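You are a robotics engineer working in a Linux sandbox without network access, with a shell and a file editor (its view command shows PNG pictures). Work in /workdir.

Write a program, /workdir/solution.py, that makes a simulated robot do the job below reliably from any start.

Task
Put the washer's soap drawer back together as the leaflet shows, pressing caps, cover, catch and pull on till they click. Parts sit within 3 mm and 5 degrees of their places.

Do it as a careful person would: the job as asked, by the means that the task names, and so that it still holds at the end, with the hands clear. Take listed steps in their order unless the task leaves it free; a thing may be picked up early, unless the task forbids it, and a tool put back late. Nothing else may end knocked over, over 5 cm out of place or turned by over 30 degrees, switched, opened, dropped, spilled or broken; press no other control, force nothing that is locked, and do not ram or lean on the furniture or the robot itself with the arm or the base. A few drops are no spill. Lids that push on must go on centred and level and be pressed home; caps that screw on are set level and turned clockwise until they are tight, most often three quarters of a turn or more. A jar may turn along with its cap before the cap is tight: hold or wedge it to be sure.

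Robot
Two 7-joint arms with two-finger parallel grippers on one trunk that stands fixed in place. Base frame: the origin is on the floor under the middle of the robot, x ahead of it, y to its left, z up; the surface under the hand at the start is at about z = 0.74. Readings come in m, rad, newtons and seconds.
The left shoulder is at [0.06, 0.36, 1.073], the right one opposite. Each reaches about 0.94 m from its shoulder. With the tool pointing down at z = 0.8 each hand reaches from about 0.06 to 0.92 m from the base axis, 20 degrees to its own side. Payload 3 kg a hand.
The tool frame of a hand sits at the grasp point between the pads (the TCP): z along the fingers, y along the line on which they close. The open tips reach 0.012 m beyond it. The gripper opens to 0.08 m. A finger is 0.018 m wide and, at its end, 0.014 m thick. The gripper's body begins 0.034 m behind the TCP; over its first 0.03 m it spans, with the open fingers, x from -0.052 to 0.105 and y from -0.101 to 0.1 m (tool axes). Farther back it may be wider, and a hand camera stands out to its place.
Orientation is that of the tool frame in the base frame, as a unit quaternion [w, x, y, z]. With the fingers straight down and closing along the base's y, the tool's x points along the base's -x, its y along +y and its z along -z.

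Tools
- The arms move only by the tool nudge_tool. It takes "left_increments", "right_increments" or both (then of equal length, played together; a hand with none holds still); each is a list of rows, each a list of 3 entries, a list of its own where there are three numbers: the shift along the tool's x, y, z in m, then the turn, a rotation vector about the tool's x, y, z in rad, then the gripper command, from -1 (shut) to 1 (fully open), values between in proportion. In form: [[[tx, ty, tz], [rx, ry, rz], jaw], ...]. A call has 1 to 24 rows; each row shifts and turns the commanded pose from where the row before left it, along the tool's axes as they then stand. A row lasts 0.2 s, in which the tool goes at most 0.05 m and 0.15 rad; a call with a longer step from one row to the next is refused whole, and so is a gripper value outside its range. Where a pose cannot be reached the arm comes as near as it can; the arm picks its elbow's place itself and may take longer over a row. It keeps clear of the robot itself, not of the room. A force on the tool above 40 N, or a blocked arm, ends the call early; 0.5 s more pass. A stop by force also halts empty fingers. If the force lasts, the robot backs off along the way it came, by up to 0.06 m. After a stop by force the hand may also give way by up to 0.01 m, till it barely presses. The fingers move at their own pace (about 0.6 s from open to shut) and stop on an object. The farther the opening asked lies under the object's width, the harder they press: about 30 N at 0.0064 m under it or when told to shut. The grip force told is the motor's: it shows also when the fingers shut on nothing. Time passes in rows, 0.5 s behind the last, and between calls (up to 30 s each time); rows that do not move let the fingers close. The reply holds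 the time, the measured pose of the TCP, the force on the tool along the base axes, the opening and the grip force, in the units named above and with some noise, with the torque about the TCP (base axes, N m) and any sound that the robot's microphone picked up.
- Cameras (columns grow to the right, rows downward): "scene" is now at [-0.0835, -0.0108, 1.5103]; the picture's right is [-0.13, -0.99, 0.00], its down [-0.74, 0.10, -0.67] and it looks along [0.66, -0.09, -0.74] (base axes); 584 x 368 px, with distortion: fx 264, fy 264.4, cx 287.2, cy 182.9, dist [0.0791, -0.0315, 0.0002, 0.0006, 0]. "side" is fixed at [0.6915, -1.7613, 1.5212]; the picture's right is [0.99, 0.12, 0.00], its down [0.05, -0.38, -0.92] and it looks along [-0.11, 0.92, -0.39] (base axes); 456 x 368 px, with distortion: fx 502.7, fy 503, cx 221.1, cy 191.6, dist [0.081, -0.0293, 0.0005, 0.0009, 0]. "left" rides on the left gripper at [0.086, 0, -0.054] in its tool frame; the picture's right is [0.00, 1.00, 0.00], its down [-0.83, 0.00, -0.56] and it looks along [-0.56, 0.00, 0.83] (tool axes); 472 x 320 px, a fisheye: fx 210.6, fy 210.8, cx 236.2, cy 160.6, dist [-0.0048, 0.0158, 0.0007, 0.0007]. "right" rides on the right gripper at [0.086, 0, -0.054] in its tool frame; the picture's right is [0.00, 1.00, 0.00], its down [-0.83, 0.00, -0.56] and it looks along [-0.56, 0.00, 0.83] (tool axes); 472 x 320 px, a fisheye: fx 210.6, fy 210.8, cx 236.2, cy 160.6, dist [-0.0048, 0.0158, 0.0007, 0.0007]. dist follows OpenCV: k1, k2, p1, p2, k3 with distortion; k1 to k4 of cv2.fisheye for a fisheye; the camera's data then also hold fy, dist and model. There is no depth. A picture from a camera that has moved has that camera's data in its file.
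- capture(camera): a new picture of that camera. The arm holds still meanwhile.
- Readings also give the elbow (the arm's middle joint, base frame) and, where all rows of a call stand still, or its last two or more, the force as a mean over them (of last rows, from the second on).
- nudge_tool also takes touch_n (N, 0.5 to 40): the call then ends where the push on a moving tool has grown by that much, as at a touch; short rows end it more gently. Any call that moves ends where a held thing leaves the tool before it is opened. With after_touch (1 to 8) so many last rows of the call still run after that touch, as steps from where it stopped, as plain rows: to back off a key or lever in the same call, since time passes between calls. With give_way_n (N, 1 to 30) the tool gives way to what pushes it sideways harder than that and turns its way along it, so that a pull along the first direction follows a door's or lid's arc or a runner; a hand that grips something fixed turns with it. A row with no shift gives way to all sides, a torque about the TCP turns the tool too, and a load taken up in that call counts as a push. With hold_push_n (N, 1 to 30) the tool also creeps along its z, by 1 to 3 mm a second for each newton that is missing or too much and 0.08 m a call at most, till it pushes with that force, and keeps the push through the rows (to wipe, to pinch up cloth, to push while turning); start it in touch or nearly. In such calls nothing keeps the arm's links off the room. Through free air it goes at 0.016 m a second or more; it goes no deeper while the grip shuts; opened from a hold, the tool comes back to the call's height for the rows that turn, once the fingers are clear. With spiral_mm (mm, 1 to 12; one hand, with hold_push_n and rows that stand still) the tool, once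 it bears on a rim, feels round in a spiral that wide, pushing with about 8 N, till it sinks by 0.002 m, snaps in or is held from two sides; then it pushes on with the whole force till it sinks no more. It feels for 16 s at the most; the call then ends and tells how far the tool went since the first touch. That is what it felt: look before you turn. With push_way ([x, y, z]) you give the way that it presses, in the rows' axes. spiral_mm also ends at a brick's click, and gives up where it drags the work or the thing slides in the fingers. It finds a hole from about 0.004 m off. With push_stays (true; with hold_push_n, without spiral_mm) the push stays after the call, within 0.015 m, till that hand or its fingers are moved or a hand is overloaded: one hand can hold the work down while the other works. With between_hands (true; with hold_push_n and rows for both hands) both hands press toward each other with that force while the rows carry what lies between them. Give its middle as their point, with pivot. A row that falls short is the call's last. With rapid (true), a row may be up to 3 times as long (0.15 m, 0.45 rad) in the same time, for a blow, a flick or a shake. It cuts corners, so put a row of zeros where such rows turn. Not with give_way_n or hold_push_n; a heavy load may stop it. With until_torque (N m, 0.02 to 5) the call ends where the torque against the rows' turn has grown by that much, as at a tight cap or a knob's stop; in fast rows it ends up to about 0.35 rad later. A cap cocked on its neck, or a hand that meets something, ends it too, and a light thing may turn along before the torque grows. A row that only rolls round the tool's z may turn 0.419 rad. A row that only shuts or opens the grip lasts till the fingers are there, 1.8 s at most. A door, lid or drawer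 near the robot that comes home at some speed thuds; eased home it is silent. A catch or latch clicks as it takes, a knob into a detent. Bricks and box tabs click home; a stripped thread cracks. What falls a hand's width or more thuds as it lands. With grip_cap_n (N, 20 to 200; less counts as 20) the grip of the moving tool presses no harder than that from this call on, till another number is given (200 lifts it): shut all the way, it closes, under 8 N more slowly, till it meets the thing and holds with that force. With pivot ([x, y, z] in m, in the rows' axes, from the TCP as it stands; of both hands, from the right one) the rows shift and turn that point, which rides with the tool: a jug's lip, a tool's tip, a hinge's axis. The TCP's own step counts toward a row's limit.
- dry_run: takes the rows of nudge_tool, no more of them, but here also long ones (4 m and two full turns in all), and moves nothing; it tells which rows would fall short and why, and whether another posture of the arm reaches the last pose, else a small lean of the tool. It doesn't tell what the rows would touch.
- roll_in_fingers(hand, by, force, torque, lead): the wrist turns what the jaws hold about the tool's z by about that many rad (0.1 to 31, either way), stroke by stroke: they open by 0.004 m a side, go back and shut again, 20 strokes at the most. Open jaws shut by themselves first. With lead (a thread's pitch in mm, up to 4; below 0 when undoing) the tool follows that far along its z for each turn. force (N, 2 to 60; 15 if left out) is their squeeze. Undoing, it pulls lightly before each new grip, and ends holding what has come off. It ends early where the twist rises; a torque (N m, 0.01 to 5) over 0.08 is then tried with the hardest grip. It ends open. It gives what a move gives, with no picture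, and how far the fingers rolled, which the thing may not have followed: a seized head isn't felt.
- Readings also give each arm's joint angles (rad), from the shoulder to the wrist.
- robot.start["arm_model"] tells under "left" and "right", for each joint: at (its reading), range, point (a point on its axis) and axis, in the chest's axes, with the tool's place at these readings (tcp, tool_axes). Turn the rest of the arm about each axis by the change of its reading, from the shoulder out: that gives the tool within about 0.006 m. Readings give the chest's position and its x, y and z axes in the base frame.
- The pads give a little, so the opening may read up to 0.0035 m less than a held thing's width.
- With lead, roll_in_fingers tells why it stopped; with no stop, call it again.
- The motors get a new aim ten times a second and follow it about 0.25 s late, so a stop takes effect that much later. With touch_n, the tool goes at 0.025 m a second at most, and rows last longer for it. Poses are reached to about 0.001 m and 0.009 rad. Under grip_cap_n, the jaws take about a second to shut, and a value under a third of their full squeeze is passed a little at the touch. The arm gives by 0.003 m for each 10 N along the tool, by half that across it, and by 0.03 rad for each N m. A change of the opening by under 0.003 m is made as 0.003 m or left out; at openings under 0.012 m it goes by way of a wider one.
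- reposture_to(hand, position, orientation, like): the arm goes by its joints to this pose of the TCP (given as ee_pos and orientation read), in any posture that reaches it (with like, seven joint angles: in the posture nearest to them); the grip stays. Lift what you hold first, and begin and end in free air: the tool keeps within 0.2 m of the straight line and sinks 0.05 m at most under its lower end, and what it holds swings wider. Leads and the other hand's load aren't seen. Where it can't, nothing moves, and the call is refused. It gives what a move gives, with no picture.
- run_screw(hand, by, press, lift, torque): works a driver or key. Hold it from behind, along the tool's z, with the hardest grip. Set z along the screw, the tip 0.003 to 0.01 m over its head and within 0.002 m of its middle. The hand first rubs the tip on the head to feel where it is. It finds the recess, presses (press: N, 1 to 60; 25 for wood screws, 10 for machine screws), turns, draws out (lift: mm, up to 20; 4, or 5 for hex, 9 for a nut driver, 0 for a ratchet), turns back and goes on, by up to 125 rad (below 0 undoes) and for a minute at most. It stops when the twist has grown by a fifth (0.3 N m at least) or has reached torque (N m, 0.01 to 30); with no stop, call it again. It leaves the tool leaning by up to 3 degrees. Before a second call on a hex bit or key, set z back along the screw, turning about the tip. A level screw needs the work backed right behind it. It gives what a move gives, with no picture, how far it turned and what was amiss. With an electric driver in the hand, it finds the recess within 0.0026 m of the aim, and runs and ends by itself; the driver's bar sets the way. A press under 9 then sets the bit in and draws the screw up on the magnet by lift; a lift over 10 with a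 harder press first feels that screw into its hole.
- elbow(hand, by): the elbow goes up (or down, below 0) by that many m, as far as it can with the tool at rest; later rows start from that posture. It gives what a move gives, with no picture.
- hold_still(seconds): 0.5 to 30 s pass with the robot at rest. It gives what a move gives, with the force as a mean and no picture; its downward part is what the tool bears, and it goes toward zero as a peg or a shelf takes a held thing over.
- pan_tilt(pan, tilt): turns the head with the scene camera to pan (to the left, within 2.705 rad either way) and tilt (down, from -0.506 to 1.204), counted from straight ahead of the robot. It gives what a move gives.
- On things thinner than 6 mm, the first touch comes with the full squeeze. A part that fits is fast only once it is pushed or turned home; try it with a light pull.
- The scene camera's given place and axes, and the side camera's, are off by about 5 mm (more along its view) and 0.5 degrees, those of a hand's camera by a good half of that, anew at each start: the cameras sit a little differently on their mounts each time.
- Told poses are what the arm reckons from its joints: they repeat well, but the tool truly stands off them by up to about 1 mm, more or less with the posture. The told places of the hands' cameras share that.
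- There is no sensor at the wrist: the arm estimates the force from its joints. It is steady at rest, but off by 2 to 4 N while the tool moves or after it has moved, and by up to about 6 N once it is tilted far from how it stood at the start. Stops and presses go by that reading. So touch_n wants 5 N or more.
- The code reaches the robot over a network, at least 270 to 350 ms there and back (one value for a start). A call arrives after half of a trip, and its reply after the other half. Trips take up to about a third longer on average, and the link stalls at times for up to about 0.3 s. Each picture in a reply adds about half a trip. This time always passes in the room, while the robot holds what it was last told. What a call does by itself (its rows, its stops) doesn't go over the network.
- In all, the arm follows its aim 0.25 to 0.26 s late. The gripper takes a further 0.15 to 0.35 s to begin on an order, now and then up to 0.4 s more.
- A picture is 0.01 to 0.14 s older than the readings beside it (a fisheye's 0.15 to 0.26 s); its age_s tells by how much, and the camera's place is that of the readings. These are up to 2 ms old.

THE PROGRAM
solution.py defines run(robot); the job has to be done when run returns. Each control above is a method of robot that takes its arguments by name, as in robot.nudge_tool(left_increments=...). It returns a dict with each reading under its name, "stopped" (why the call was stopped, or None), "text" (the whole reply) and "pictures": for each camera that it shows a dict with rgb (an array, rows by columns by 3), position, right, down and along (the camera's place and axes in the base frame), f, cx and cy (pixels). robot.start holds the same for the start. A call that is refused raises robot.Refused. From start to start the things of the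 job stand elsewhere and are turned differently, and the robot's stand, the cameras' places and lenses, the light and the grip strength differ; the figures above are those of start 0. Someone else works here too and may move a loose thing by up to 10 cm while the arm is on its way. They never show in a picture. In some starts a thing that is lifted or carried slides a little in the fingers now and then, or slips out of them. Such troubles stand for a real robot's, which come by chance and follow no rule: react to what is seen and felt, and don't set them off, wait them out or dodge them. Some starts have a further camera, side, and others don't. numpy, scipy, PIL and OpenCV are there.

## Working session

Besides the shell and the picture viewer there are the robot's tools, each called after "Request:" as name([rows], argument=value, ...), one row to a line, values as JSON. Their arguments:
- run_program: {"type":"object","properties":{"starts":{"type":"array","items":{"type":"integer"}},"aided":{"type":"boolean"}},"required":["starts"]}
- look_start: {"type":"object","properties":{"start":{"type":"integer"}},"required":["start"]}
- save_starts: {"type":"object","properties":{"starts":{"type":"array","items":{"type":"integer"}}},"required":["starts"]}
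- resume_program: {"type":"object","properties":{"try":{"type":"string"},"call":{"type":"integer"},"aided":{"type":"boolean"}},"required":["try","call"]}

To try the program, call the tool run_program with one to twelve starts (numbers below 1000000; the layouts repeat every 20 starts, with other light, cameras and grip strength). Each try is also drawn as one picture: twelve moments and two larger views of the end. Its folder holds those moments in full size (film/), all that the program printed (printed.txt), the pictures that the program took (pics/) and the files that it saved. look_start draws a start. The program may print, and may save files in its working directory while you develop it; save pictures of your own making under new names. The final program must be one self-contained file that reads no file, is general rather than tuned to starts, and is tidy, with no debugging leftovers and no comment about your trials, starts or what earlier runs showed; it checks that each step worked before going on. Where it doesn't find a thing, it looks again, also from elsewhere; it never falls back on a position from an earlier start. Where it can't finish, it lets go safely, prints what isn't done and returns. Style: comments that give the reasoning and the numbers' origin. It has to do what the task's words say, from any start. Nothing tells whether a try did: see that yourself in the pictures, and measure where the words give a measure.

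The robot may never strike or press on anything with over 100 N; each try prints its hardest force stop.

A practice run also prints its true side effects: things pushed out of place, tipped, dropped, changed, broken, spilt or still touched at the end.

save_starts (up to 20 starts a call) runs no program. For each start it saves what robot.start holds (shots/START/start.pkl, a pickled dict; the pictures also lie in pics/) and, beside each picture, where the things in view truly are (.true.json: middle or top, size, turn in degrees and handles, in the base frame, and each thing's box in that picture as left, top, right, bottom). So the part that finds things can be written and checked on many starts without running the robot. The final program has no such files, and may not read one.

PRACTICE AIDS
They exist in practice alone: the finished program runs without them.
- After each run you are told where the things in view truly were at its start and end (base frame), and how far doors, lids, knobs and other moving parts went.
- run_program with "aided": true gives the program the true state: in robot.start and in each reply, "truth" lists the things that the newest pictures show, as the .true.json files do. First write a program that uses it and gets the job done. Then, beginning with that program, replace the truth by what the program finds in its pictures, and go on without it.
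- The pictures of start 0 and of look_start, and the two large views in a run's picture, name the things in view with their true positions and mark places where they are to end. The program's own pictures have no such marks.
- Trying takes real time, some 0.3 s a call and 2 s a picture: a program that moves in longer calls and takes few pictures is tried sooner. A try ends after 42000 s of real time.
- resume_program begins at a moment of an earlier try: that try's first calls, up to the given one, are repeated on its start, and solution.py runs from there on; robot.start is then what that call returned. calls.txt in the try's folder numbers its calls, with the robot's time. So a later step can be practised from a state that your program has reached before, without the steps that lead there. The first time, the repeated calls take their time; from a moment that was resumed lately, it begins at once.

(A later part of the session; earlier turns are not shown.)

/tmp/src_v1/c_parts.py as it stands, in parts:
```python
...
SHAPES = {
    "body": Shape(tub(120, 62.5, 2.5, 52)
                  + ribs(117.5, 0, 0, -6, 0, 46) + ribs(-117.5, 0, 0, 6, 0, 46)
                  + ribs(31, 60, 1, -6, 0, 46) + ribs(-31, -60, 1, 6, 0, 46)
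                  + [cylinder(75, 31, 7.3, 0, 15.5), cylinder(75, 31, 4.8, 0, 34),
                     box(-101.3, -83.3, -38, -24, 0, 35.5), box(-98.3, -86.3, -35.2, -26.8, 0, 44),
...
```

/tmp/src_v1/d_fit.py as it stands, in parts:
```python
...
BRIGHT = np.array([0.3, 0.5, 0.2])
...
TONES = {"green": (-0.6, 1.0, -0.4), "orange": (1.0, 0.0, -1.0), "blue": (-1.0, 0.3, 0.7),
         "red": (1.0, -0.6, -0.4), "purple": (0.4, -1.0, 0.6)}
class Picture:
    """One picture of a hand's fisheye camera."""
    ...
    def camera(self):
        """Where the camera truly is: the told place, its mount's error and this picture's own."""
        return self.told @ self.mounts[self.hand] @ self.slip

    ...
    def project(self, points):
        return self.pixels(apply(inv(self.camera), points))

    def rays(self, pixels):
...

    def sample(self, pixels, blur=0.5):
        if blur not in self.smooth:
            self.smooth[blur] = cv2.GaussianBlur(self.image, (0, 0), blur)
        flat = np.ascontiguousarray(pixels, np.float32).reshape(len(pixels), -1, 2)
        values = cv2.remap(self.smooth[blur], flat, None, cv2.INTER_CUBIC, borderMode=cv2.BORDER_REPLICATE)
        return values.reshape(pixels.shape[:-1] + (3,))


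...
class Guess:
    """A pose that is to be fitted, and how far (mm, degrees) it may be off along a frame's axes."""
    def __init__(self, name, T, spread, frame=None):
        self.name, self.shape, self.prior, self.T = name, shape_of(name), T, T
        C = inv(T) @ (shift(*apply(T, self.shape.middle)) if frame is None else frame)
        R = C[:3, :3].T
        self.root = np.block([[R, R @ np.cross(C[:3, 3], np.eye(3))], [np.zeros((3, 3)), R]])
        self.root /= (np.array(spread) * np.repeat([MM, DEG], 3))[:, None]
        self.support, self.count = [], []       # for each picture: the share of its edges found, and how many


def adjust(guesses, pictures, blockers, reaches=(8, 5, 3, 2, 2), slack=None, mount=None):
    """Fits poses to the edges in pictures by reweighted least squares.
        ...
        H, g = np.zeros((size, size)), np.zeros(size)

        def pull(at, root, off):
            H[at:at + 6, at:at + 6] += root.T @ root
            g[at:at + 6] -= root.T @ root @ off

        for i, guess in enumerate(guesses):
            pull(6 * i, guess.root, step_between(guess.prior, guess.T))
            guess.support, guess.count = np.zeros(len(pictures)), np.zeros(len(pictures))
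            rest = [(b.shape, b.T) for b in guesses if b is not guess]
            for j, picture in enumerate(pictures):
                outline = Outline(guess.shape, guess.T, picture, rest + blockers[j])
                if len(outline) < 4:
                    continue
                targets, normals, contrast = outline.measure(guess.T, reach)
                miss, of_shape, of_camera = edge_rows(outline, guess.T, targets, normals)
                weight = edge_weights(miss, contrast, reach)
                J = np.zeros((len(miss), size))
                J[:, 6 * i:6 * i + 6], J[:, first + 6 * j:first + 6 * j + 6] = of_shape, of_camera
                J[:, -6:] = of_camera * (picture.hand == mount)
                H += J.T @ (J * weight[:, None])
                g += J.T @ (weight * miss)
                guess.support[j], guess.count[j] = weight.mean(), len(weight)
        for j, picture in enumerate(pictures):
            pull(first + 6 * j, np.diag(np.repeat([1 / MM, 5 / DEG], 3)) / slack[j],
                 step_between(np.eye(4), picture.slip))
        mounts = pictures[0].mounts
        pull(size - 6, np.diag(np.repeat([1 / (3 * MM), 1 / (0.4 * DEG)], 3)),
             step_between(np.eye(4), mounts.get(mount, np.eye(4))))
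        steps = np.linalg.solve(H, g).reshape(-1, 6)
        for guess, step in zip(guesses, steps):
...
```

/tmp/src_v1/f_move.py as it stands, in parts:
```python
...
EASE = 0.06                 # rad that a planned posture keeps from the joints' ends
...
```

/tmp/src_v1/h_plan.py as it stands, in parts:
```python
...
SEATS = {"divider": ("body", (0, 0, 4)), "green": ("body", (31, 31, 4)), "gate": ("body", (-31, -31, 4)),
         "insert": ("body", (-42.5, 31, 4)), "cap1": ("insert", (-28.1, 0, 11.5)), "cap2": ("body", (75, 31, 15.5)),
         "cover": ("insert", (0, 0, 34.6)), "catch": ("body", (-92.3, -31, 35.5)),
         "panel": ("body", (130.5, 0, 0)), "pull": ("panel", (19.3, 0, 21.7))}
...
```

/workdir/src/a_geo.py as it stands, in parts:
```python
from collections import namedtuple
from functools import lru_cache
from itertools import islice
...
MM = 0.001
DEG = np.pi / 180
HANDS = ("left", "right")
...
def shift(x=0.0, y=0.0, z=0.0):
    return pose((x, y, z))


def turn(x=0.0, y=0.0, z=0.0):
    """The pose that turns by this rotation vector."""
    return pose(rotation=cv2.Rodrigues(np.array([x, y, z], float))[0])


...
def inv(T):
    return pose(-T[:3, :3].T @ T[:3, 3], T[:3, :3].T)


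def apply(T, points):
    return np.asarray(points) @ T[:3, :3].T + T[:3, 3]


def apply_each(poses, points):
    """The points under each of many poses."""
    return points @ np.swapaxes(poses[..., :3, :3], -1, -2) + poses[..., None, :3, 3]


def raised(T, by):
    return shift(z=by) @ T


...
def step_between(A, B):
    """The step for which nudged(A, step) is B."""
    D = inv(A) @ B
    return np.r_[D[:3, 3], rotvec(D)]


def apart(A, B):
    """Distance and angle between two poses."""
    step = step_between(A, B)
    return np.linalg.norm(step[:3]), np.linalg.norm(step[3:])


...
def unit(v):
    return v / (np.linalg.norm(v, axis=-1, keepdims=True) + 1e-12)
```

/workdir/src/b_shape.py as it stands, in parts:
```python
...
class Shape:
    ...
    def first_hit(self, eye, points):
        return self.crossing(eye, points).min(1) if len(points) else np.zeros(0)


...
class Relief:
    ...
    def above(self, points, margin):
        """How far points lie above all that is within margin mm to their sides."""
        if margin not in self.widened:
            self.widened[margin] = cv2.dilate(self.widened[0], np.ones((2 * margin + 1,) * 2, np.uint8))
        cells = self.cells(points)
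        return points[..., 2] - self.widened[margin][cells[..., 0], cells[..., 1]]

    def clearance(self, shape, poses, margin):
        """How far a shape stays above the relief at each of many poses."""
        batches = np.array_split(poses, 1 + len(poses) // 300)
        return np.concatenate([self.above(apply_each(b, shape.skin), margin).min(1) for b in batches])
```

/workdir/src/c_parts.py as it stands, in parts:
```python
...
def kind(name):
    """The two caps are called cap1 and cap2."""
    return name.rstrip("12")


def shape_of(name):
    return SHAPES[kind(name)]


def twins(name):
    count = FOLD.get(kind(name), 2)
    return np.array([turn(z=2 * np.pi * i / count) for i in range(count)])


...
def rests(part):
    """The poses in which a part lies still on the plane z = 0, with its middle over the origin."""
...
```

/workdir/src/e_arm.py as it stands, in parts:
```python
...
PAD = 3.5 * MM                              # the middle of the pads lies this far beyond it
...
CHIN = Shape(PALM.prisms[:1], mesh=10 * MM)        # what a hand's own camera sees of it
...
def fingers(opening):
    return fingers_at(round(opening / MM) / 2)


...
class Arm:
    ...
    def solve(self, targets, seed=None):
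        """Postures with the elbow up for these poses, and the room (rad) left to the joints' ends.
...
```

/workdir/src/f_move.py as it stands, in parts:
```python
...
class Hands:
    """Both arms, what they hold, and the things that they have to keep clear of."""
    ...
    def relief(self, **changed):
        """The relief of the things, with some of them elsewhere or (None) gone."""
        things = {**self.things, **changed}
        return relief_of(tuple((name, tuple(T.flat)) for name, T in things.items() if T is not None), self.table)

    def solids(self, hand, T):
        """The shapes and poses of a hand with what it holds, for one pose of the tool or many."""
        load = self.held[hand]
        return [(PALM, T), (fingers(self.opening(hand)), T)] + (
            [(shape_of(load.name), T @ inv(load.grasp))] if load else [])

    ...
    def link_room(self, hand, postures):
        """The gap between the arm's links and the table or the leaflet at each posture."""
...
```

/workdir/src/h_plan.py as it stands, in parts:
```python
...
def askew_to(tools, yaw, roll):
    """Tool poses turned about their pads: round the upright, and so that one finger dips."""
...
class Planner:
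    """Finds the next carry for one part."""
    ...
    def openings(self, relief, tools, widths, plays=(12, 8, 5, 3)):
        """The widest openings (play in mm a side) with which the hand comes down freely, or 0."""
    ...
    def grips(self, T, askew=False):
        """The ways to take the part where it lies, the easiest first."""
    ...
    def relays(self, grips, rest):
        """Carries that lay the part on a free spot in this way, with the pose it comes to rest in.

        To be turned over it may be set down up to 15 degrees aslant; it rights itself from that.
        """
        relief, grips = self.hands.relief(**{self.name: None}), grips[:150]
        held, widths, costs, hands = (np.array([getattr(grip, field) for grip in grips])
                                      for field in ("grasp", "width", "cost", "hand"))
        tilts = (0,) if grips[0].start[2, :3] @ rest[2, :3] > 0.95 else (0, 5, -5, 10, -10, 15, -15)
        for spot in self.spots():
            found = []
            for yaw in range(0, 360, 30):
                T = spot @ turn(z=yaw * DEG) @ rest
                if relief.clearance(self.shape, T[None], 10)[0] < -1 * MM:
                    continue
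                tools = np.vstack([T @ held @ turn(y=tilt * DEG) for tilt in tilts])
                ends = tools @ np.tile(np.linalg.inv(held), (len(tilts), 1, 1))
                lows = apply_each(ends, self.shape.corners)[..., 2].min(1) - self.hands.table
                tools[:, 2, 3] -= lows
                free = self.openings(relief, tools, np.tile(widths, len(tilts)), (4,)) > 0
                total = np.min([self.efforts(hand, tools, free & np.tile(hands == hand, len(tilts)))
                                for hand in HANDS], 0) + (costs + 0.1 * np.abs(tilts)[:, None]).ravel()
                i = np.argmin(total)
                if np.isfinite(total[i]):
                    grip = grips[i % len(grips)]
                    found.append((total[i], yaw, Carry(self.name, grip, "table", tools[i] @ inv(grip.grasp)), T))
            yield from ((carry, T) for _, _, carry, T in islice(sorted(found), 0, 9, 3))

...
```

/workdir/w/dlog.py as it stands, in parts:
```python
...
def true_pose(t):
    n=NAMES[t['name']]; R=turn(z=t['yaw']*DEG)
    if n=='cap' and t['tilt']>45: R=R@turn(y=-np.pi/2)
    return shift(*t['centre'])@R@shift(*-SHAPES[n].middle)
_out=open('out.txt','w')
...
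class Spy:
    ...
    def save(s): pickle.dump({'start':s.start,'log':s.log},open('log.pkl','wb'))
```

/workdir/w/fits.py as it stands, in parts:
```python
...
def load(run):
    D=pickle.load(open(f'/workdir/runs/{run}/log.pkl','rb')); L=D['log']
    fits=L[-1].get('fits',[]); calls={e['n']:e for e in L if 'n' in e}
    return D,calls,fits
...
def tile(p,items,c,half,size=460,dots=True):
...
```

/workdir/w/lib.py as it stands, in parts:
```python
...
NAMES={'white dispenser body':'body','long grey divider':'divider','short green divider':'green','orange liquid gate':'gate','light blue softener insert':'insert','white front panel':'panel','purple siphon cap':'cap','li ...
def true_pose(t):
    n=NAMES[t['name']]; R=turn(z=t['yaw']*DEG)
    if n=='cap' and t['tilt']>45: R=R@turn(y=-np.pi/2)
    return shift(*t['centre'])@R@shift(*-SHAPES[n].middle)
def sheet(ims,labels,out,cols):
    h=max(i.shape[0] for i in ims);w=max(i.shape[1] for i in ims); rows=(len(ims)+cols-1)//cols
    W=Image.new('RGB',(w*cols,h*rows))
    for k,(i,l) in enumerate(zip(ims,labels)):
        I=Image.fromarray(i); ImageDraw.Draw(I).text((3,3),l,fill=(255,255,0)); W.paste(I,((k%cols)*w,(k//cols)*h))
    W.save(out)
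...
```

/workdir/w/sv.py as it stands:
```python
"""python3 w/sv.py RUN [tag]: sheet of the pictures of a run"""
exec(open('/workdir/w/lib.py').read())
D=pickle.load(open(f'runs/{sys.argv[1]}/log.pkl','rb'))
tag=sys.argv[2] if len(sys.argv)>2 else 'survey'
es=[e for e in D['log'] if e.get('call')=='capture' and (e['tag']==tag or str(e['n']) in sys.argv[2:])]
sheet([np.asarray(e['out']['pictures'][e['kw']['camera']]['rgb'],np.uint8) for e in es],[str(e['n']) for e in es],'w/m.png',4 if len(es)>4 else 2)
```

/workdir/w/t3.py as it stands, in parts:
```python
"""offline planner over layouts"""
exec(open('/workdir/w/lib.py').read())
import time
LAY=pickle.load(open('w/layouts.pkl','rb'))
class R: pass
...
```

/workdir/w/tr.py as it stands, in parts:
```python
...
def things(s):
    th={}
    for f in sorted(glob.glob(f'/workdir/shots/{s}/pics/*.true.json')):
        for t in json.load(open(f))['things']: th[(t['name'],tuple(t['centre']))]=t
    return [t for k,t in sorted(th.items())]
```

```bash
cd /workdir; cat > /tmp/d.py <<'E'
exec(open('/workdir/w/t3.py').read().split("if __name__")[0])
s=9;n='divider'
r=R(); r.start=pickle.load(open(f'shots/{s}/start.pkl','rb'))
h=Hands(r); h.things.update(LAY[s]); P=Planner(h,n); T=h.things[n]; print(T[:3,3]*1e3,h.things['rack'][:3,3]*1e3, h.arms['left'].shoulder)
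sq=(T@twins(n)[:,None]@P.grasps).reshape(-1,4,4); W=np.tile(P.widths,2)
for yaw,roll in((0,0),(0,12),(0,24),(0,-24),(20,24),(0,36)):
    t=askew_to(sq,yaw*DEG,roll*DEG); o=P.openings(h.relief(),t,W,(30,20,12,8,5))
    q,room=h.arms['left'].solve(t[o>0])
    print(yaw,roll,(o>0).sum(),(room>EASE).sum(),h.link_room('left',q)[room>EASE].max(initial=-1), h.relief(divider=None).clearance(P.shape,T[None],3))
E
python3 /tmp/d.py
```

```text
[888. 142. 746.] [835. 162. 748.] [0.06 0.36 1.07]
0 0 616 0 -1.0 [-0.01]
0 12 402 0 -1.0 [-0.01]
0 24 240 16 0.13257928925503965 [-0.01]
0 -24 248 16 0.13260124892040398 [-0.01]
20 24 280 10 0.14861733023168994 [-0.01]
0 36 180 6 0.12187726375851678 [-0.01]
```

```bash
cd /workdir; python3 - <<'E'
import pickle
L=pickle.load(open('w/layouts.pkl','rb'))
for th in L.values(): th['rack'][2,3]=0.74
pickle.dump(L,open('w/layouts.pkl','wb'))
for f in('w/lib.py','w/dlog.py'):
    s=open(f).read()
    s=s.replace("    return shift(*t['centre'])@R@shift(*-SHAPES[n].middle)","    return shift(*t['centre'])@R@shift(*-SHAPES[n].middle)@shift(z=-0.008*(n=='rack'))")
    open(f,'w').write(s)
E
(timeout 550 python3 w/t3.py 9 1 3 4 7 8 10 12 2 > /tmp/a.txt 2>&1 &  timeout 550 python3 w/t3.py 13 16 17 18 19 11 15 5 6 >/tmp/b.txt 2>&1; wait); cat /tmp/a.txt /tmp/b.txt | sed -e 's/green.*insert/insert/' -e 's/([012]s)//g'
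```

```text
9 divider:l-5~24>-5 r(8s) insert:r cap1:r>0 l-20>55 l(6s) cap2:l5>5 l-20>55 l(5s) cover:r catch:r panel:r pull:r
1 divider:l insert:r cap1:r10>10 l-20>55 l(5s) cap2:r>0 l-20>55 l(5s) cover:r-5 catch:l panel:r pull:r
3 divider:l insert:r cap1:r10>10 l-20>55 l(5s) cap2:r>0 l-20>55 l(6s) cover:r catch:r panel:r pull:r
4 divider:l insert:r cap1:l>0 l-20>55 l(4s) cap2:l-25>55 l cover:r catch:r panel:r pull:r
7 divider:r insert:l cap1:l~40>0 l-20>55 l(10s) cap2:l>0 l-20>55 l(5s) cover:r catch:r panel:r pull:r
8 divider:l insert:r cap1:l45>-35 l cap2:l>0 l-20>55 l(5s) cover:r catch:l panel:r pull:r
10 divider:l insert:r cap1:l>0 l-25>55 l(5s) cap2:l>0 l-20>55 l(5s) cover:r catch:r panel:l pull:l
12 divider:r insert:r5 cap1:l-20>55 l cap2:l-25>55 l cover:r catch:r panel:r pull:r
2 divider:l insert:l cap1:l>0 r-20>55 r(5s) cap2:l40>40 r-20>55 r(4s) cover:r catch:r panel:r pull:r
13 divider:l insert:r cap1:l>0 l-20>55 l(6s) cap2:l>0 l-20>55 l(5s) cover:r catch:r panel:r pull:l
16 divider:l insert:r cap1:l>0 l-20>55 l(6s) cap2:r-25>55 l cover:r catch:l panel:r pull:r
17 divider:l insert:r cap1:r-20>55 l cap2:l>0 l-20>55 l(6s) cover:r catch:r panel:r pull:r
18 divider:l insert:l cap1:l>0 l-20>55 l(5s) cap2:l>0 l-20>55 l(5s) cover:l catch:l panel:r pull:r
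19 divider:l insert:r cap1:l-25>55 l cap2:r-25>55 l cover:r catch:r panel:r pull:l
11 divider:l insert:l cap1:l>0 l-20>55 l(6s) cap2:l>0 l-20>55 l(5s) cover:r catch:l-5 panel:r pull:r~24>0 l(3s)
15 divider:l insert:r cap1:l>0 l-20>55 l(5s) cap2:l-25>55 l cover:r catch:r panel:r5 pull:r~24>0 r
5 divider:l insert:l cap1:l-25>55 r cap2:r>0 l-20>55 r(5s) cover:r~40>0 r catch:l panel:r pull:r
6 divider:l insert:r cap1:l-25>55 l cap2:l5>5 l-25>55 l(5s) cover:r catch:l panel:r-5 pull:l
```

```bash
cd /workdir; cat > /tmp/d.py <<'E'
exec(open('/workdir/w/t3.py').read().split("if __name__")[0])
for s,n in((13,'cap1'),(19,'cap1')):
    r=R(); r.start=pickle.load(open(f'shots/{s}/start.pkl','rb'))
    h=Hands(r); h.things.update(LAY[s]); P=Planner(h,n); T=h.things[n]
    G=P.grips(T); print(len(G))
    for i,g in enumerate(G):
        A=g.start@g.approach; pitch=np.arcsin(A[2,0])/DEG
        if abs(g.width-0.018)<1e-4 and (pitch<-19 or pitch>34) and g.hand=='left' and apply(g.grasp,[0,0,PAD])[2]>0.014: print(i,round(g.cost,2),round(pitch),(apply(g.grasp,[0,0,PAD])*1e3).round(),round(np.arcsin(g.grasp[2,0])/DEG),round(np.arcsin(A[2,1])/DEG),end=' | ')
    print()
E
python3 /tmp/d.py
```

```text
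862
97 1.63 -20 [ 4.  0. 19.] -70 0 | 98 1.63 -20 [-4.  0. 19.] -70 0 | 223 1.88 -25 [ 4.  0. 18.] -65 0 | 224 1.88 -25 [-4.  0. 18.] -65 0 | 397 2.12 -20 [ 8.  0. 17.] -70 0 | 398 2.12 -20 [-8.  0. 17.] -70 0 | 569 2.37 -25 [ 7.  0. 17.] -65 0 | 570 2.37 -25 [-7.  0. 17.] -65 0 | 689 2.62 -30 [ 7.  0. 16.] -60 0 | 690 2.62 -30 [-7.  0. 16.] -60 0 | 762 2.88 35 [ 7.  0. 15.] 55 0 | 763 2.88 35 [-7.  0. 15.] 55 0 | 784 3.01 35 [ 7.  0. 25.] -55 0 | 785 3.01 35 [-7.  0. 25.] -55 0 | 794 3.13 40 [ 6.  0. 15.] 50 0 | 795 3.13 40 [-6.  0. 15.] 50 0 | 804 3.27 40 [ 6.  0. 25.] -50 0 | 805 3.27 40 [-6.  0. 25.] -50 0 | 812 3.37 45 [ 6.  0. 14.] 45 0 | 813 3.37 45 [-6.  0. 14.] 45 0 | 
584
74 1.64 -20 [ 4.  0. 21.] 70 0 | 77 1.64 -20 [-4.  0. 21.] 70 0 | 144 1.9 -25 [ 4.  0. 22.] 65 0 | 147 1.9 -25 [-4.  0. 22.] 65 0 | 218 2.2 -20 [ 4.  0. 19.] -70 0 | 219 2.2 -20 [-4.  0. 19.] -70 0 | 220 2.2 -20 [ 8.  0. 23.] 70 0 | 223 2.2 -20 [-8.  0. 23.] 70 0 | 316 2.47 -25 [ 7.  0. 23.] 65 0 | 319 2.47 -25 [-7.  0. 23.] 65 0 | 392 2.69 -20 [ 8.  0. 17.] -70 0 | 393 2.69 -20 [-8.  0. 17.] -70 0 | 406 2.75 -25 [ 4.  0. 18.] -65 0 | 407 2.75 -25 [-4.  0. 18.] -65 0 | 422 2.83 -30 [-7.  0. 24.] 60 0 | 423 2.83 -30 [ 7.  0. 24.] 60 0 | 430 2.88 35 [ 7.  0. 15.] 55 0 | 431 2.88 35 [-7.  0. 15.] 55 0 | 478 3.24 -25 [ 7.  0. 17.] -65 0 | 479 3.24 -25 [-7.  0. 17.] -65 0 | 500 3.76 -30 [ 7.  0. 16.] -60 0 | 501 3.76 -30 [-7.  0. 16.] -60 0 | 
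```

```bash
cd /workdir; python3 - <<'E'
p='src/h_plan.py'; s=open(p).read()
s=s.replace('''        relief, grips = self.hands.relief(**{self.name: None}), grips[:150]
''','''        relief, tilts = self.hands.relief(**{self.name: None}), (0, 5, -5, 10, -10, 15, -15)
        if grips[0].start[2, :3] @ rest[2, :3] > 0.95:
            grips, tilts = grips[:100], (0,)
''').replace('''        tilts = (0,) if grips[0].start[2, :3] @ rest[2, :3] > 0.95 else (0, 5, -5, 10, -10, 15, -15)
''','')
open(p,'w').write(s)
p='src/d_fit.py'; s=open(p).read()
s=s.replace('''    def sample(self, pixels, blur=0.5):''','''    def shows(self, points, solids):
        """Which of these points lie in the picture and behind none of the solids."""
        seen = self.inside(self.project(points))
        for shape, T in solids:
            seen &= shape.first_hit(apply(inv(T), self.camera[:3, 3]), apply(inv(T), points)) > 0.995
        return seen

    @cached_property
    def open(self):
        """1 at the pixels that show the room rather than the robot's hands, else 0."""
        pixels = np.moveaxis(np.mgrid[:self.size[1]:4, :self.size[0]:4][::-1], 0, -1) + 1.5
        seen = self.shows(self.camera[:3, 3] + self.rays(pixels.reshape(-1, 2)), self.hands)
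        mask = cv2.erode(seen.reshape(pixels.shape[:2]).astype(np.float32), np.ones((3, 3)))
        return cv2.resize(mask, tuple(self.size))

    def sample(self, pixels, blur=0.5):''')
s=s.replace('''        self.support, self.count = [], []       # for each picture: the share of its edges found, and how many
''','''        self.found, self.sought = [], []        # for each picture: how many of its edge points

    @property
    def support(self):
        """The share of the expected edges that the pictures show; a handful of them proves little."""
        return np.sum(self.found) / (np.sum(self.sought) + 15)
''')
s=s.replace("guess.support, guess.count = np.zeros(len(pictures)), np.zeros(len(pictures))","guess.found, guess.sought = np.zeros((2, len(pictures)))")
s=s.replace("guess.support[j], guess.count[j] = weight.mean(), len(weight)","guess.found[j], guess.sought[j] = weight.sum(), len(weight)")
open(p,'w').write(s)
p='src/a_geo.py'; s=open(p).read()
s=s.replace("import lru_cache","import cached_property, lru_cache")
open(p,'w').write(s)
E
cat > src/g_find.py <<'E'


# ----------------------------------------------------------------------------
# Searching pictures for a part.
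#
# The pictures are laid onto a level plane at the height of the part's top. There the edges of
# that top fall on one another, and all others drift apart. A rectangle of the top's size is tried
# at every place and turn, and the best few are handed on to be fitted and judged.
# ----------------------------------------------------------------------------

GRAIN = 2 * MM


def plan_edges(pictures, tone, grid):
    """The mean direction in which the pictures gain a part's tone, on a grid of points."""
    total, weights = 0, 0
    for picture in pictures:
        pixels = picture.project(grid).astype(np.float32)
        colours = picture.sample(pixels)
        light = np.maximum(colours @ BRIGHT, 0) + 10
        value = colours @ TONES[tone] / light / 2 if tone in TONES else np.log(light)
        slope = np.stack(np.gradient(value))
        sight = picture.camera[:3, 3] - grid
        weight = cv2.remap(picture.open, pixels, None, cv2.INTER_LINEAR) * np.maximum(sight[..., 2], 0)
        weight /= np.linalg.norm(sight, axis=-1) ** 3          # as many pixels as it spends on the spot
        total, weights = total + weight * slope / (np.hypot(*slope) + 0.05), weights + weight
    return total / (weights + 2)


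def top_of(shape, rest):
    """The uppermost face of a part's block as it rests: its middle, and its half sides as vectors."""
    lo, hi = shape.block
    sides = rest[:3, :3] * (hi - lo) / 2
    up = np.argmax(np.abs(rest[2, :3]))
    return apply(rest, (lo + hi) / 2) + sides[:, up] * np.sign(sides[2, up]), np.delete(sides, up, 1).T[:, :2]


def proposals(name, rest, pictures, area, relief, count):
    """The poses in which a resting part's top best fits the pictures, within an area (two corners)."""
    shape = shape_of(name)
    middle, sides = top_of(shape, rest)
    halves = np.linalg.norm(sides, axis=1) / GRAIN
    reach = int(np.hypot(*halves)) + 2
    (x0, y0), (x1, y1) = np.array(area) + np.array([[-reach], [reach]]) * GRAIN
    grid = np.moveaxis(np.mgrid[x0:x1:GRAIN, y0:y1:GRAIN, :1], 0, -1)[:, :, 0] + [0, 0, middle[2]]
    # What other things already account for is no evidence.
    edges = plan_edges(pictures, shape.tone, grid) * (relief.above(grid, 3) > 2 * MM)
    # The edges' inward part along a rectangle's sides is the sum of this over its inside.
    inflow = -(np.gradient(edges[0], axis=0) + np.gradient(edges[1], axis=1)).astype(np.float32)
    spots = np.moveaxis(np.mgrid[-reach:reach + 1, -reach:reach + 1], 0, -1)
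    best, yaws = np.full(inflow.shape, -np.inf), np.zeros(inflow.shape)
    for yaw in np.linspace(0, np.pi, 6 + int(1.5 * reach), endpoint=False):
        along = spots @ turn(z=yaw)[:2, :2] @ unit(sides).T
        inside = np.clip(np.maximum(halves, 1.2) + 0.5 - np.abs(along), 0, 1).prod(-1)
        score = cv2.filter2D(inflow, -1, inside.astype(np.float32))
        yaws[score > best] = yaw
        best = np.maximum(best, score)
    peaks = np.argwhere(best == ndimage.maximum_filter(best, 9))
    peaks = peaks[np.all((peaks >= reach) & (peaks < np.array(best.shape) - reach), 1)]
    alike = abs(rest[2, 2]) > 0.99 and len(twins(name)) > 1
    return [shift(*grid[i, j, :2]) @ turn(z=yaws[i, j] + half) @ shift(*-middle[:2]) @ rest
            for i, j in sorted(peaks, key=lambda peak: -best[tuple(peak)])[:count]
            for half in ((0,) if alike else (0, np.pi))]


def socket_evidence(name, T, pictures, around):
    """Above 0 where the pictures show dark sockets in the underside of a part at T.

    It is below 0 where they show that face plain, and 0 where they do not show it.
    """
    places, solid = SOCKETS.get(kind(name), ((), 0))
    circle = apply_each(twins("cap"), np.array([[MM, 0, 0]]))[:, 0]
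    total, weights = 0, 0
    for y in places:
        points = apply(T @ shift(y=y * MM), np.vstack([circle, solid * circle]))
        for picture in pictures:
            sight = picture.camera[:3, 3] - points[0]
            facing = -unit(sight) @ T[:3, 2]
            if facing > 0.25 and picture.shows(points, around + picture.hands).all():
                hole, face = np.split(picture.sample(picture.project(points))[:, 0].max(1), 2)
                weight = (facing / np.linalg.norm(sight)) ** 2
                total += weight * np.clip(0.75 - hole.mean() / (np.median(face) + 1), -0.25, 0.25)
                weights += weight
    return total / (weights + 2)
E
cat > src/i_look.py <<'E'


# ----------------------------------------------------------------------------
# Looking: where the things are, and how a part lies in the fingers.
# ----------------------------------------------------------------------------

# How far a pose may be off: along x, y and z in mm, then round them in degrees.
FLAT = (15, 15, 1.5, 0.2, 0.2, 10)
LOOSE = (15, 15, 3, 2, 2, 10)
KNOWN = (3, 3, 0.6, 0.6, 0.6, 3)
IN_HAND = (4, 0.5, 4, 0.7, 6, 0.7)          # between the pads a part slides and swings, no more

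TABLE = ((0.25, -0.8), (1.1, 0.8))          # the part of the table that is searched
SEEN, SURE = 0.3, 0.5                       # the support that a pose needs, and that ends a search

# Large things come first, so that they account for their edges before the small ones are sought.
SEARCH_ORDER = ("body", "leaflet", "rack", "panel", "insert", "cover", "green", "gate", "catch",
                "cap1", "cap2", "divider", "pull")


class Eyes:
    def __init__(self, hands):
        self.hands, self.things = hands, hands.things
        self.fitted = {}                    # poses in the body's frame of the parts that are in it

    def note(self, name, T):
        self.things[name] = T
        if name == "body":
            self.things.update({part: T @ place for part, place in self.fitted.items()})

    def around(self, *but):
        return [(shape_of(name), T) for name, T in self.things.items() if name not in but]

    def fit(self, guesses, pictures, **how):
        around = self.around(*(guess.name for guess in guesses))
        adjust(guesses, pictures, [around + picture.hands for picture in pictures], **how)

    def judge(self, name, T, pictures):
        """Fits a part, starting at T, to the four nearest pictures: (merit, pose)."""
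        shape = shape_of(name)
        middle = apply(T, shape.middle)
        near = sorted((p for p in pictures if p.inside(p.project(middle))),
                      key=lambda p: np.linalg.norm(p.camera[:3, 3] - middle))[:4]
        if not near:
            return 0, T
        guess = Guess(name, T, LOOSE if name in SEATS else FLAT)
        self.fit([guess], near, slack=[0.6] * len(near))
        return guess.support + socket_evidence(name, guess.T, near, self.around(name)), guess.T

    def search(self, name, pictures, area, count):
        """The best (merit, pose) for each way in which a thing may lie, the usual way first."""
        relief = self.hands.relief(**dict.fromkeys([name, *(self.fitted if name == "body" else ())]))
        racked = [shift(z=6 * MM)] if name in ("green", "gate") else []
        for rest in racked + rests(kind(name)):
            tries = proposals(name, raised(rest, self.hands.table), pictures, area, relief, count)
            yield max((self.judge(name, T, pictures) for T in tries), key=lambda pair: pair[0], default=(0, None))

    def recognise(self, names, pictures):
        """Finds these things in the pictures: where they were last, or else anywhere on the table."""
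        lost = []
        for name in names:
            merit, T = self.judge(name, self.things[name], pictures) if name in self.things else (0, None)
            if merit > SEEN:
                self.note(name, T)
            else:
                lost.append(name)
                self.things.pop(name, None)
        for name in lost:
            best = SEEN
            for merit, T in self.search(name, pictures, TABLE, 4):
                if merit > best:
                    best = merit
                    self.note(name, T)
                if best > SURE:
                    break
E
cat > w/t5.py <<'E'
"""detection on survey runs"""
exec(open('/workdir/w/lib.py').read())
import time
class R: pass
def err(n,T,U):
    return min((apart(T@S@shift(*shape_of(n).middle),U@shift(*shape_of(n).middle)) for S in twins(n)),key=lambda e:e[1])
for run in sys.argv[1:]:
    D=pickle.load(open(f'runs/{run}/log.pkl','rb')); r=R(); r.start=D['start']; h=Hands(r); E=Eyes(h); pics=[]; cal={'left':[],'right':[]}; truth={}
    for e in D['log']:
        if e.get('call')!='capture': continue
        hand=e['kw']['camera']; p=Picture(e['out']['pictures'][hand],hand,h.mounts); p.hands=[(CHIN,p.tool),(fingers(0.08),p.tool)]
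        (pics if e['tag']=='survey' else cal[hand]).append(p)
        for t in e['out']['truth']:
            if t['name'] in NAMES: truth[NAMES[t['name']],tuple(t['centre'])]=true_pose(t)
    log={}; J=Eyes.judge
    def judge(self,n,T,p):
        out=J(self,n,T,p); log.setdefault(n,[]).append(out); return out
    Eyes.judge=judge; t0=time.time()
    E.recognise(SEARCH_ORDER[:2],pics)
    for hand in HANDS:
        g=Guess('body',h.things['body'],(15,15,2,.1,.1,10)); E.fit([g],cal[hand],reaches=(8,8,5,5,3,3,2,2),mount=hand); E.note('body',g.T)
    E.recognise(SEARCH_ORDER[2:],pics); Eyes.judge=J
    out=[]
    for n in SEARCH_ORDER:
        Us=[U for (k,_),U in truth.items() if k==kind(n)]
        if not Us: out.append(f'{n}:?'); continue
        e=lambda T:min((err(n,T,U) for U in Us),key=lambda e:e[0])
        wrong=max([m for m,T in log[n] if e(T)[0]>0.012 or e(T)[1]>0.3]+[0])
        if n not in h.things: out.append(f'{n}:LOST {max(m for m,T in log[n]):.2f}'); continue
        d,a=e(h.things[n]); m=max(m for m,T in log[n])
        out.append(f'{n[:4]}:'+(f'**{d*1e3:.0f}mm,{a/DEG:.0f}° ' if d>0.005 or a>0.1 else '')+f'{m*100:.0f}/{wrong*100:.0f}')
    print(run[-3:],f'{time.time()-t0:.0f}s',' '.join(out),flush=True)
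E
(timeout 560 python3 w/t5.py 008_start0 009_start10{1,2,3,4,5} > /tmp/a.txt 2>&1 &  timeout 560 python3 w/t5.py 009_start1{06,07,08,09,10} >/tmp/b.txt 2>&1; wait); cat /tmp/a.txt /tmp/b.txt
```

```text
Traceback (most recent call last):
  File "/workdir/w/t5.py", line 22, in <module>
    E.recognise(SEARCH_ORDER[2:],pics); Eyes.judge=J
    ~~~~~~~~~~~^^^^^^^^^^^^^^^^^^^^^^^
  File "/workdir/src/i_look.py", line 70, in recognise
    for merit, T in self.search(name, pictures, TABLE, 4):
                    ~~~~~~~~~~~^^^^^^^^^^^^^^^^^^^^^^^^^^
  File "/workdir/src/i_look.py", line 56, in search
    yield max((self.judge(name, T, pictures) for T in tries), key=lambda pair: pair[0], default=(0, None))
          ~~~^^^^^^^^^^^^^^^^^^^^^^^^^^^^^^^^^^^^^^^^^^^^^^^^^^^^^^^^^^^^^^^^^^^^^^^^^^^^^^^^^^^^^^^^^^^^^
  File "/workdir/src/i_look.py", line 56, in <genexpr>
    yield max((self.judge(name, T, pictures) for T in tries), key=lambda pair: pair[0], default=(0, None))
               ~~~~~~~~~~^^^^^^^^^^^^^^^^^^^
  File "/workdir/w/t5.py", line 17, in judge
    out=J(self,n,T,p); log.setdefault(n,[]).append(out); return out
  File "/workdir/src/i_look.py", line 48, in judge
    return guess.support + socket_evidence(name, guess.T, near, self.around(name)), guess.T
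                           ~~~~~~~~~~~~~~~^^^^^^^^^^^^^^^^^^^^^^^^^^^^^^^^^^^^^^^^
  File "/workdir/src/g_find.py", line 80, in socket_evidence
    hole, face = np.split(picture.sample(picture.project(points))[:, 0].max(1), 2)
                          ~~~~~~~~~~~~~~~~~~~~~~~~~~~~~~~~~~~~~~~~~~~~~~~~~^^^
numpy.exceptions.AxisError: axis 1 is out of bounds for array of dimension 1
Traceback (most recent call last):
  File "/workdir/w/t5.py", line 22, in <module>
    E.recognise(SEARCH_ORDER[2:],pics); Eyes.judge=J
    ~~~~~~~~~~~^^^^^^^^^^^^^^^^^^^^^^^
  File "/workdir/src/i_look.py", line 70, in recognise
    for merit, T in self.search(name, pictures, TABLE, 4):
                    ~~~~~~~~~~~^^^^^^^^^^^^^^^^^^^^^^^^^^
  File "/workdir/src/i_look.py", line 56, in search
    yield max((self.judge(name, T, pictures) for T in tries), key=lambda pair: pair[0], default=(0, None))
          ~~~^^^^^^^^^^^^^^^^^^^^^^^^^^^^^^^^^^^^^^^^^^^^^^^^^^^^^^^^^^^^^^^^^^^^^^^^^^^^^^^^^^^^^^^^^^^^^
  File "/workdir/src/i_look.py", line 56, in <genexpr>
    yield max((self.judge(name, T, pictures) for T in tries), key=lambda pair: pair[0], default=(0, None))
               ~~~~~~~~~~^^^^^^^^^^^^^^^^^^^
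  File "/workdir/w/t5.py", line 17, in judge
    out=J(self,n,T,p); log.setdefault(n,[]).append(out); return out
  File "/workdir/src/i_look.py", line 48, in judge
    return guess.support + socket_evidence(name, guess.T, near, self.around(name)), guess.T
                           ~~~~~~~~~~~~~~~^^^^^^^^^^^^^^^^^^^^^^^^^^^^^^^^^^^^^^^^
  File "/workdir/src/g_find.py", line 80, in socket_evidence
    hole, face = np.split(picture.sample(picture.project(points))[:, 0].max(1), 2)
                          ~~~~~~~~~~~~~~~~~~~~~~~~~~~~~~~~~~~~~~~~~~~~~~~~~^^^
numpy.exceptions.AxisError: axis 1 is out of bounds for array of dimension 1
```

```bash
cd /workdir; sed -i 's/picture.project(points))\[:, 0\].max(1), 2)/picture.project(points)).max(1), 2)/' src/g_find.py
(timeout 560 python3 w/t5.py 008_start0 009_start10{1,2,3,4,5} > /tmp/a.txt 2>&1 &  timeout 560 python3 w/t5.py 009_start1{06,07,08,09,10} >/tmp/b.txt 2>&1; wait); cat /tmp/a.txt /tmp/b.txt | tail -24
```

```text
rt0 24s body:85/75 leaflet:LOST 0.00 rack:82/45 pane:94/83 inse:92/84 cove:91/66 gree:67/30 gate:77/12 catc:88/27 cap1:**1mm,179° 77/77 cap2:**1mm,179° 78/78 divi:76/32 pull:**1mm,7° 83/69
101 25s body:83/75 leaflet:LOST 0.00 rack:87/53 pane:90/62 inse:86/76 cove:86/15 gree:79/19 gate:76/20 catc:87/21 cap1:83/78 cap2:83/78 divi:70/29 pull:81/68
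102 23s body:87/78 leaflet:LOST 0.00 rack:94/42 pane:89/60 inse:92/84 cove:94/24 gree:83/27 gate:83/7 catc:88/31 cap1:**2mm,179° 81/81 cap2:**2mm,179° 82/82 divi:78/31 pull:94/62
103 26s body:83/74 leaflet:LOST 0.00 rack:88/44 pane:90/62 inse:87/80 cove:89/46 gree:81/21 gate:**1038mm,101° 40/40 catc:82/36 cap1:**1mm,180° 80/80 cap2:76/74 divi:74/31 pull:83/68
104 24s body:82/76 leaflet:LOST 0.00 rack:88/29 pane:93/76 inse:90/80 cove:88/28 gree:73/16 gate:71/4 catc:87/26 cap1:79/64 cap2:79/64 divi:69/59 pull:86/72
Traceback (most recent call last):
  File "/workdir/w/t5.py", line 21, in <module>
    g=Guess('body',h.things['body'],(15,15,2,.1,.1,10)); E.fit([g],cal[hand],reaches=(8,8,5,5,3,3,2,2),mount=hand); E.note('body',g.T)
                   ~~~~~~~~^^^^^^^^
KeyError: 'body'
106 24s body:86/79 leaflet:LOST 0.00 rack:92/54 pane:89/69 inse:90/81 cove:92/27 gree:85/21 gate:**1062mm,97° 35/35 catc:89/50 cap1:87/67 cap2:88/68 divi:88/71 pull:91/66
107 25s body:75/66 leaflet:LOST 0.00 rack:89/48 pane:81/56 inse:83/75 cove:90/38 gree:83/12 gate:81/61 catc:83/28 cap1:80/69 cap2:80/69 divi:77/42 pull:88/52
108 26s body:81/72 leaflet:LOST 0.00 rack:86/32 pane:91/66 inse:92/83 cove:94/41 gree:**17mm,2° 44/44 gate:75/24 catc:85/41 cap1:72/64 cap2:73/64 divi:76/64 pull:92/51
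109 27s body:75/66 leaflet:LOST 0.00 rack:70/42 pane:89/54 inse:82/72 cove:87/31 gree:70/43 gate:LOST 0.22 catc:84/43 cap1:**3mm,178° 73/73 cap2:**3mm,177° 74/74 divi:62/54 pull:78/46
110 24s body:80/70 leaflet:LOST 0.00 rack:87/47 pane:91/55 inse:85/77 cove:88/41 gree:84/16 gate:80/13 catc:85/39 cap1:**1mm,179° 77/77 cap2:**1mm,178° 65/65 divi:82/43 pull:85/70
```

```bash
cd /workdir; python3 w/sv.py 009_start105; cat runs/009_start105/printed.txt | tail -5; python3 - <<'E'
from PIL import Image
im=Image.open('/workdir/w/m.png'); im.resize((im.width*2//3,im.height*2//3)).save('/workdir/w/m.png')
E
```

```text
(no output)
```

View /workdir/w/m.png

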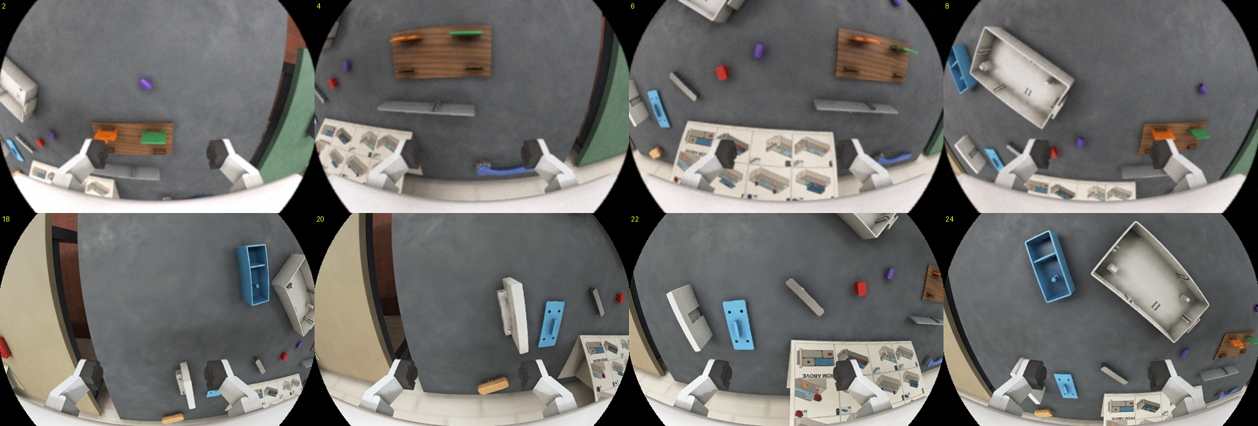

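```bash
cd /workdir; python3 - <<'E'
p='src/g_find.py'; s=open(p).read()
a=s.index("def plan_edges"); b=s.index("def top_of")
s=s[:a]+'''def plan_view(pictures, tone, grid):
    """On a grid of points: how much of a part's colour the pictures show, and which way it grows."""
    total, weights = 0, 0
    for picture in pictures:
        pixels = picture.project(grid).astype(np.float32)
        colours = picture.sample(pixels)
        light = np.maximum(colours @ BRIGHT, 0) + 10
        value = colours @ TONES[tone] / light / 2 if tone in TONES else np.log(light)
        slope = np.stack(np.gradient(value))
        layers = np.array([np.clip(value, 0, 1) * (tone in TONES), *slope / (np.hypot(*slope) + 0.05)])
        sight = picture.camera[:3, 3] - grid
        weight = cv2.remap(picture.open, pixels, None, cv2.INTER_LINEAR) * np.maximum(sight[..., 2], 0)
        weight /= np.linalg.norm(sight, axis=-1) ** 3          # as many pixels as it spends on the spot
        total, weights = total + weight * layers, weights + weight
    return total / (weights + 2)


'''+s[b:]
s=s.replace('''    halves = np.linalg.norm(sides, axis=1) / GRAIN
''','''    halves = np.maximum(np.linalg.norm(sides, axis=1) / GRAIN, 1.2)
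''')
a=s.index("    edges = plan_edges"); b=s.index("    spots = np.moveaxis")
s=s[:a]+'''    colour, along_x, along_y = plan_view(pictures, shape.tone, grid) * (relief.above(grid, 3) > 0.5 * MM)
    # The edges' inward part along a rectangle's sides is the sum of their inflow over its inside.
    inflow = -np.gradient(along_x, axis=0) - np.gradient(along_y, axis=1)
    evidence = (inflow / halves.sum() + colour / halves.prod()).astype(np.float32)
'''+s[b:]
s=s.replace("np.clip(np.maximum(halves, 1.2) + 0.5","np.clip(halves + 0.5").replace("cv2.filter2D(inflow,","cv2.filter2D(evidence,")
s=s.replace("ndimage.maximum_filter(best, 9)","ndimage.maximum_filter(best, 7 + int(halves.min()))")
open(p,'w').write(s)
p='src/i_look.py'; s=open(p).read()
s=s.replace('''def judge(self, name, T, pictures):''','''def judge(self, name, T, pictures, spread=FLAT):''').replace("Guess(name, T, LOOSE if name in SEATS else FLAT)","Guess(name, T, spread)")
s=s.replace("self.fit([guess], near, slack","self.fit([guess], near, reaches=(10, 7, 5, 3, 2, 2), slack")
s=s.replace('("body", "leaflet", "rack"','("leaflet", "body", "rack"').replace("TABLE = ((0.25, -0.8), (1.1, 0.8))","TABLE = ((0.25, -0.8), (1.15, 0.8))")
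open(p,'w').write(s)
E
sed -i 's/def judge(self,n,T,p):/def judge(self,n,T,p,*a):/; s/out=J(self,n,T,p);/out=J(self,n,T,p,*a);/' w/t5.py
(timeout 560 python3 w/t5.py 008_start0 009_start10{1,2,3,4,5} > /tmp/a.txt 2>&1 &  timeout 560 python3 w/t5.py 009_start1{06,07,08,09,10} >/tmp/b.txt 2>&1; wait); cat /tmp/a.txt /tmp/b.txt | tail -24 | sed -E 's/\*\*[0-3]mm,1[78][0-9]° //g'
```

```text
rt0 29s leaf:91/73 body:85/75 rack:83/32 pane:94/83 inse:92/84 cove:91/59 gree:76/32 gate:77/12 catc:88/27 cap1:77/77 cap2:78/78 divi:74/31 pull:91/49
101 31s leaf:88/75 body:83/75 rack:87/33 pane:90/62 inse:86/77 cove:86/39 gree:79/23 gate:76/24 catc:86/20 cap1:80/77 cap2:80/76 divi:69/29 pull:81/54
102 27s leaf:**5mm,1° 87/74 body:87/78 rack:94/34 pane:89/60 inse:92/83 cove:94/29 gree:83/28 gate:83/8 catc:87/25 cap1:81/81 cap2:81/81 divi:72/31 pull:93/57
103 27s leaf:86/73 body:83/74 rack:88/37 pane:90/62 inse:87/80 cove:89/50 gree:80/29 gate:78/25 catc:82/36 cap1:79/79 cap2:80/80 divi:74/41 pull:92/52
104 28s leaf:89/70 body:82/76 rack:88/38 pane:93/76 inse:90/80 cove:88/45 gree:75/21 gate:72/13 catc:86/38 cap1:78/65 cap2:78/64 divi:69/58 pull:85/40
Traceback (most recent call last):
  File "/workdir/w/t5.py", line 21, in <module>
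    g=Guess('body',h.things['body'],(15,15,2,.1,.1,10)); E.fit([g],cal[hand],reaches=(8,8,5,5,3,3,2,2),mount=hand); E.note('body',g.T)
                   ~~~~~~~~^^^^^^^^
KeyError: 'body'
106 28s leaf:86/70 body:**8mm,180° 68/68 rack:92/32 pane:89/69 inse:90/81 cove:91/46 gree:85/22 gate:80/3 catc:87/33 cap1:86/67 cap2:86/68 divi:88/72 pull:91/59
107 28s leaf:91/69 body:80/69 rack:89/37 pane:80/55 inse:83/75 cove:89/37 gree:83/41 gate:81/9 catc:82/36 cap1:80/68 cap2:80/68 divi:77/28 pull:89/52
108 27s leaf:93/78 body:**9mm,180° 58/58 rack:86/42 pane:91/67 inse:92/83 cove:94/51 gree:80/25 gate:74/14 catc:83/35 cap1:71/64 cap2:71/64 divi:76/58 pull:92/48
109 24s leaf:86/81 body:75/66 rack:70/31 pane:89/54 inse:82/72 cove:87/36 gree:71/26 gate:65/17 catc:83/42 cap1:72/72 cap2:74/74 divi:63/52 pull:83/39
110 27s leaf:89/77 body:80/70 rack:87/30 pane:90/56 inse:85/77 cove:88/43 gree:84/17 gate:79/3 catc:83/35 cap1:78/78 cap2:78/78 divi:79/46 pull:83/47
```

```bash
cd /workdir; cat > /tmp/d.py <<'E'
src=open('/workdir/w/t5.py').read(); exec(src.split("    log={}")[0].replace("sys.argv[1:]","['009_start105']"))
ims=[]
B=[U for (k,_),U in truth.items() if k=='body'][0]
E.recognise(['leaflet'],pics)
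for T in proposals('body',raised(rests('body')[0],h.table),pics,TABLE,h.relief(),4): m,U=E.judge('body',T,pics); print(step_between(B,T)*[1e3,1e3,1e3,57,57,57],m,step_between(B,U)*[1e3,1e3,1e3,57,57,57])
print(rests('body')[0],top_of(SHAPES['body'],rests('body')[0]))
grid=np.moveaxis(np.mgrid[0.25:1.1:GRAIN,-0.4:0.4:GRAIN,:1],0,-1)[:,:,0]+[0,0,0.792]
c,x,y=plan_view(pics,'white',grid)
sheet([np.clip(np.dstack([x,y,c])*127+127,0,255).astype(np.uint8)],[''],'w/m.png',1)
E
python3 /tmp/d.py
```

```text
[-415.95 -325.96    0.      0.      0.    -51.73] 0.09610434879116943 [-414.36 -326.14   -0.75    0.01   -0.    -51.8 ]
[-415.95 -325.96    0.      0.      0.    127.34] 0.09347568116669383 [-414.08 -326.79   -0.91   -0.02   -0.02  127.27]
[-355.62 -403.18    0.      0.      0.    -51.73] 0.09489592012899843 [-354.52 -404.39   -1.5    -0.     -0.09  -51.83]
[-355.62 -403.18    0.      0.      0.    127.34] 0.09374633779380988 [-355.32 -403.66   -1.61   -0.07   -0.04  127.24]
[-529.97 -488.64    0.      0.      0.    -51.73] 0.12143398893222278 [-530.91 -480.01    3.3     0.37   -0.19  -52.21]
[-529.97 -488.64    0.      0.      0.    127.34] 0.12246133306932137 [-536.58 -479.33   -0.04    0.01    0.01  127.19]
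[-566.56 -438.55    0.      0.      0.    -51.73] 0.13385213386533787 [-564.26 -447.03   -1.66   -0.02    0.04  -51.96]
[-566.56 -438.55    0.      0.      0.    127.34] 0.14621319628277624 [-565.04 -447.35   -2.29    0.07    0.04  127.07]
[[ 1.  0.  0. -0.]
 [ 0.  1.  0.  0.]
 [ 0.  0.  1.  0.]
 [ 0.  0.  0.  1.]] (array([-0.  ,  0.  ,  0.05]), array([[0.12, 0.  ],
       [0.  , 0.06]]))
```

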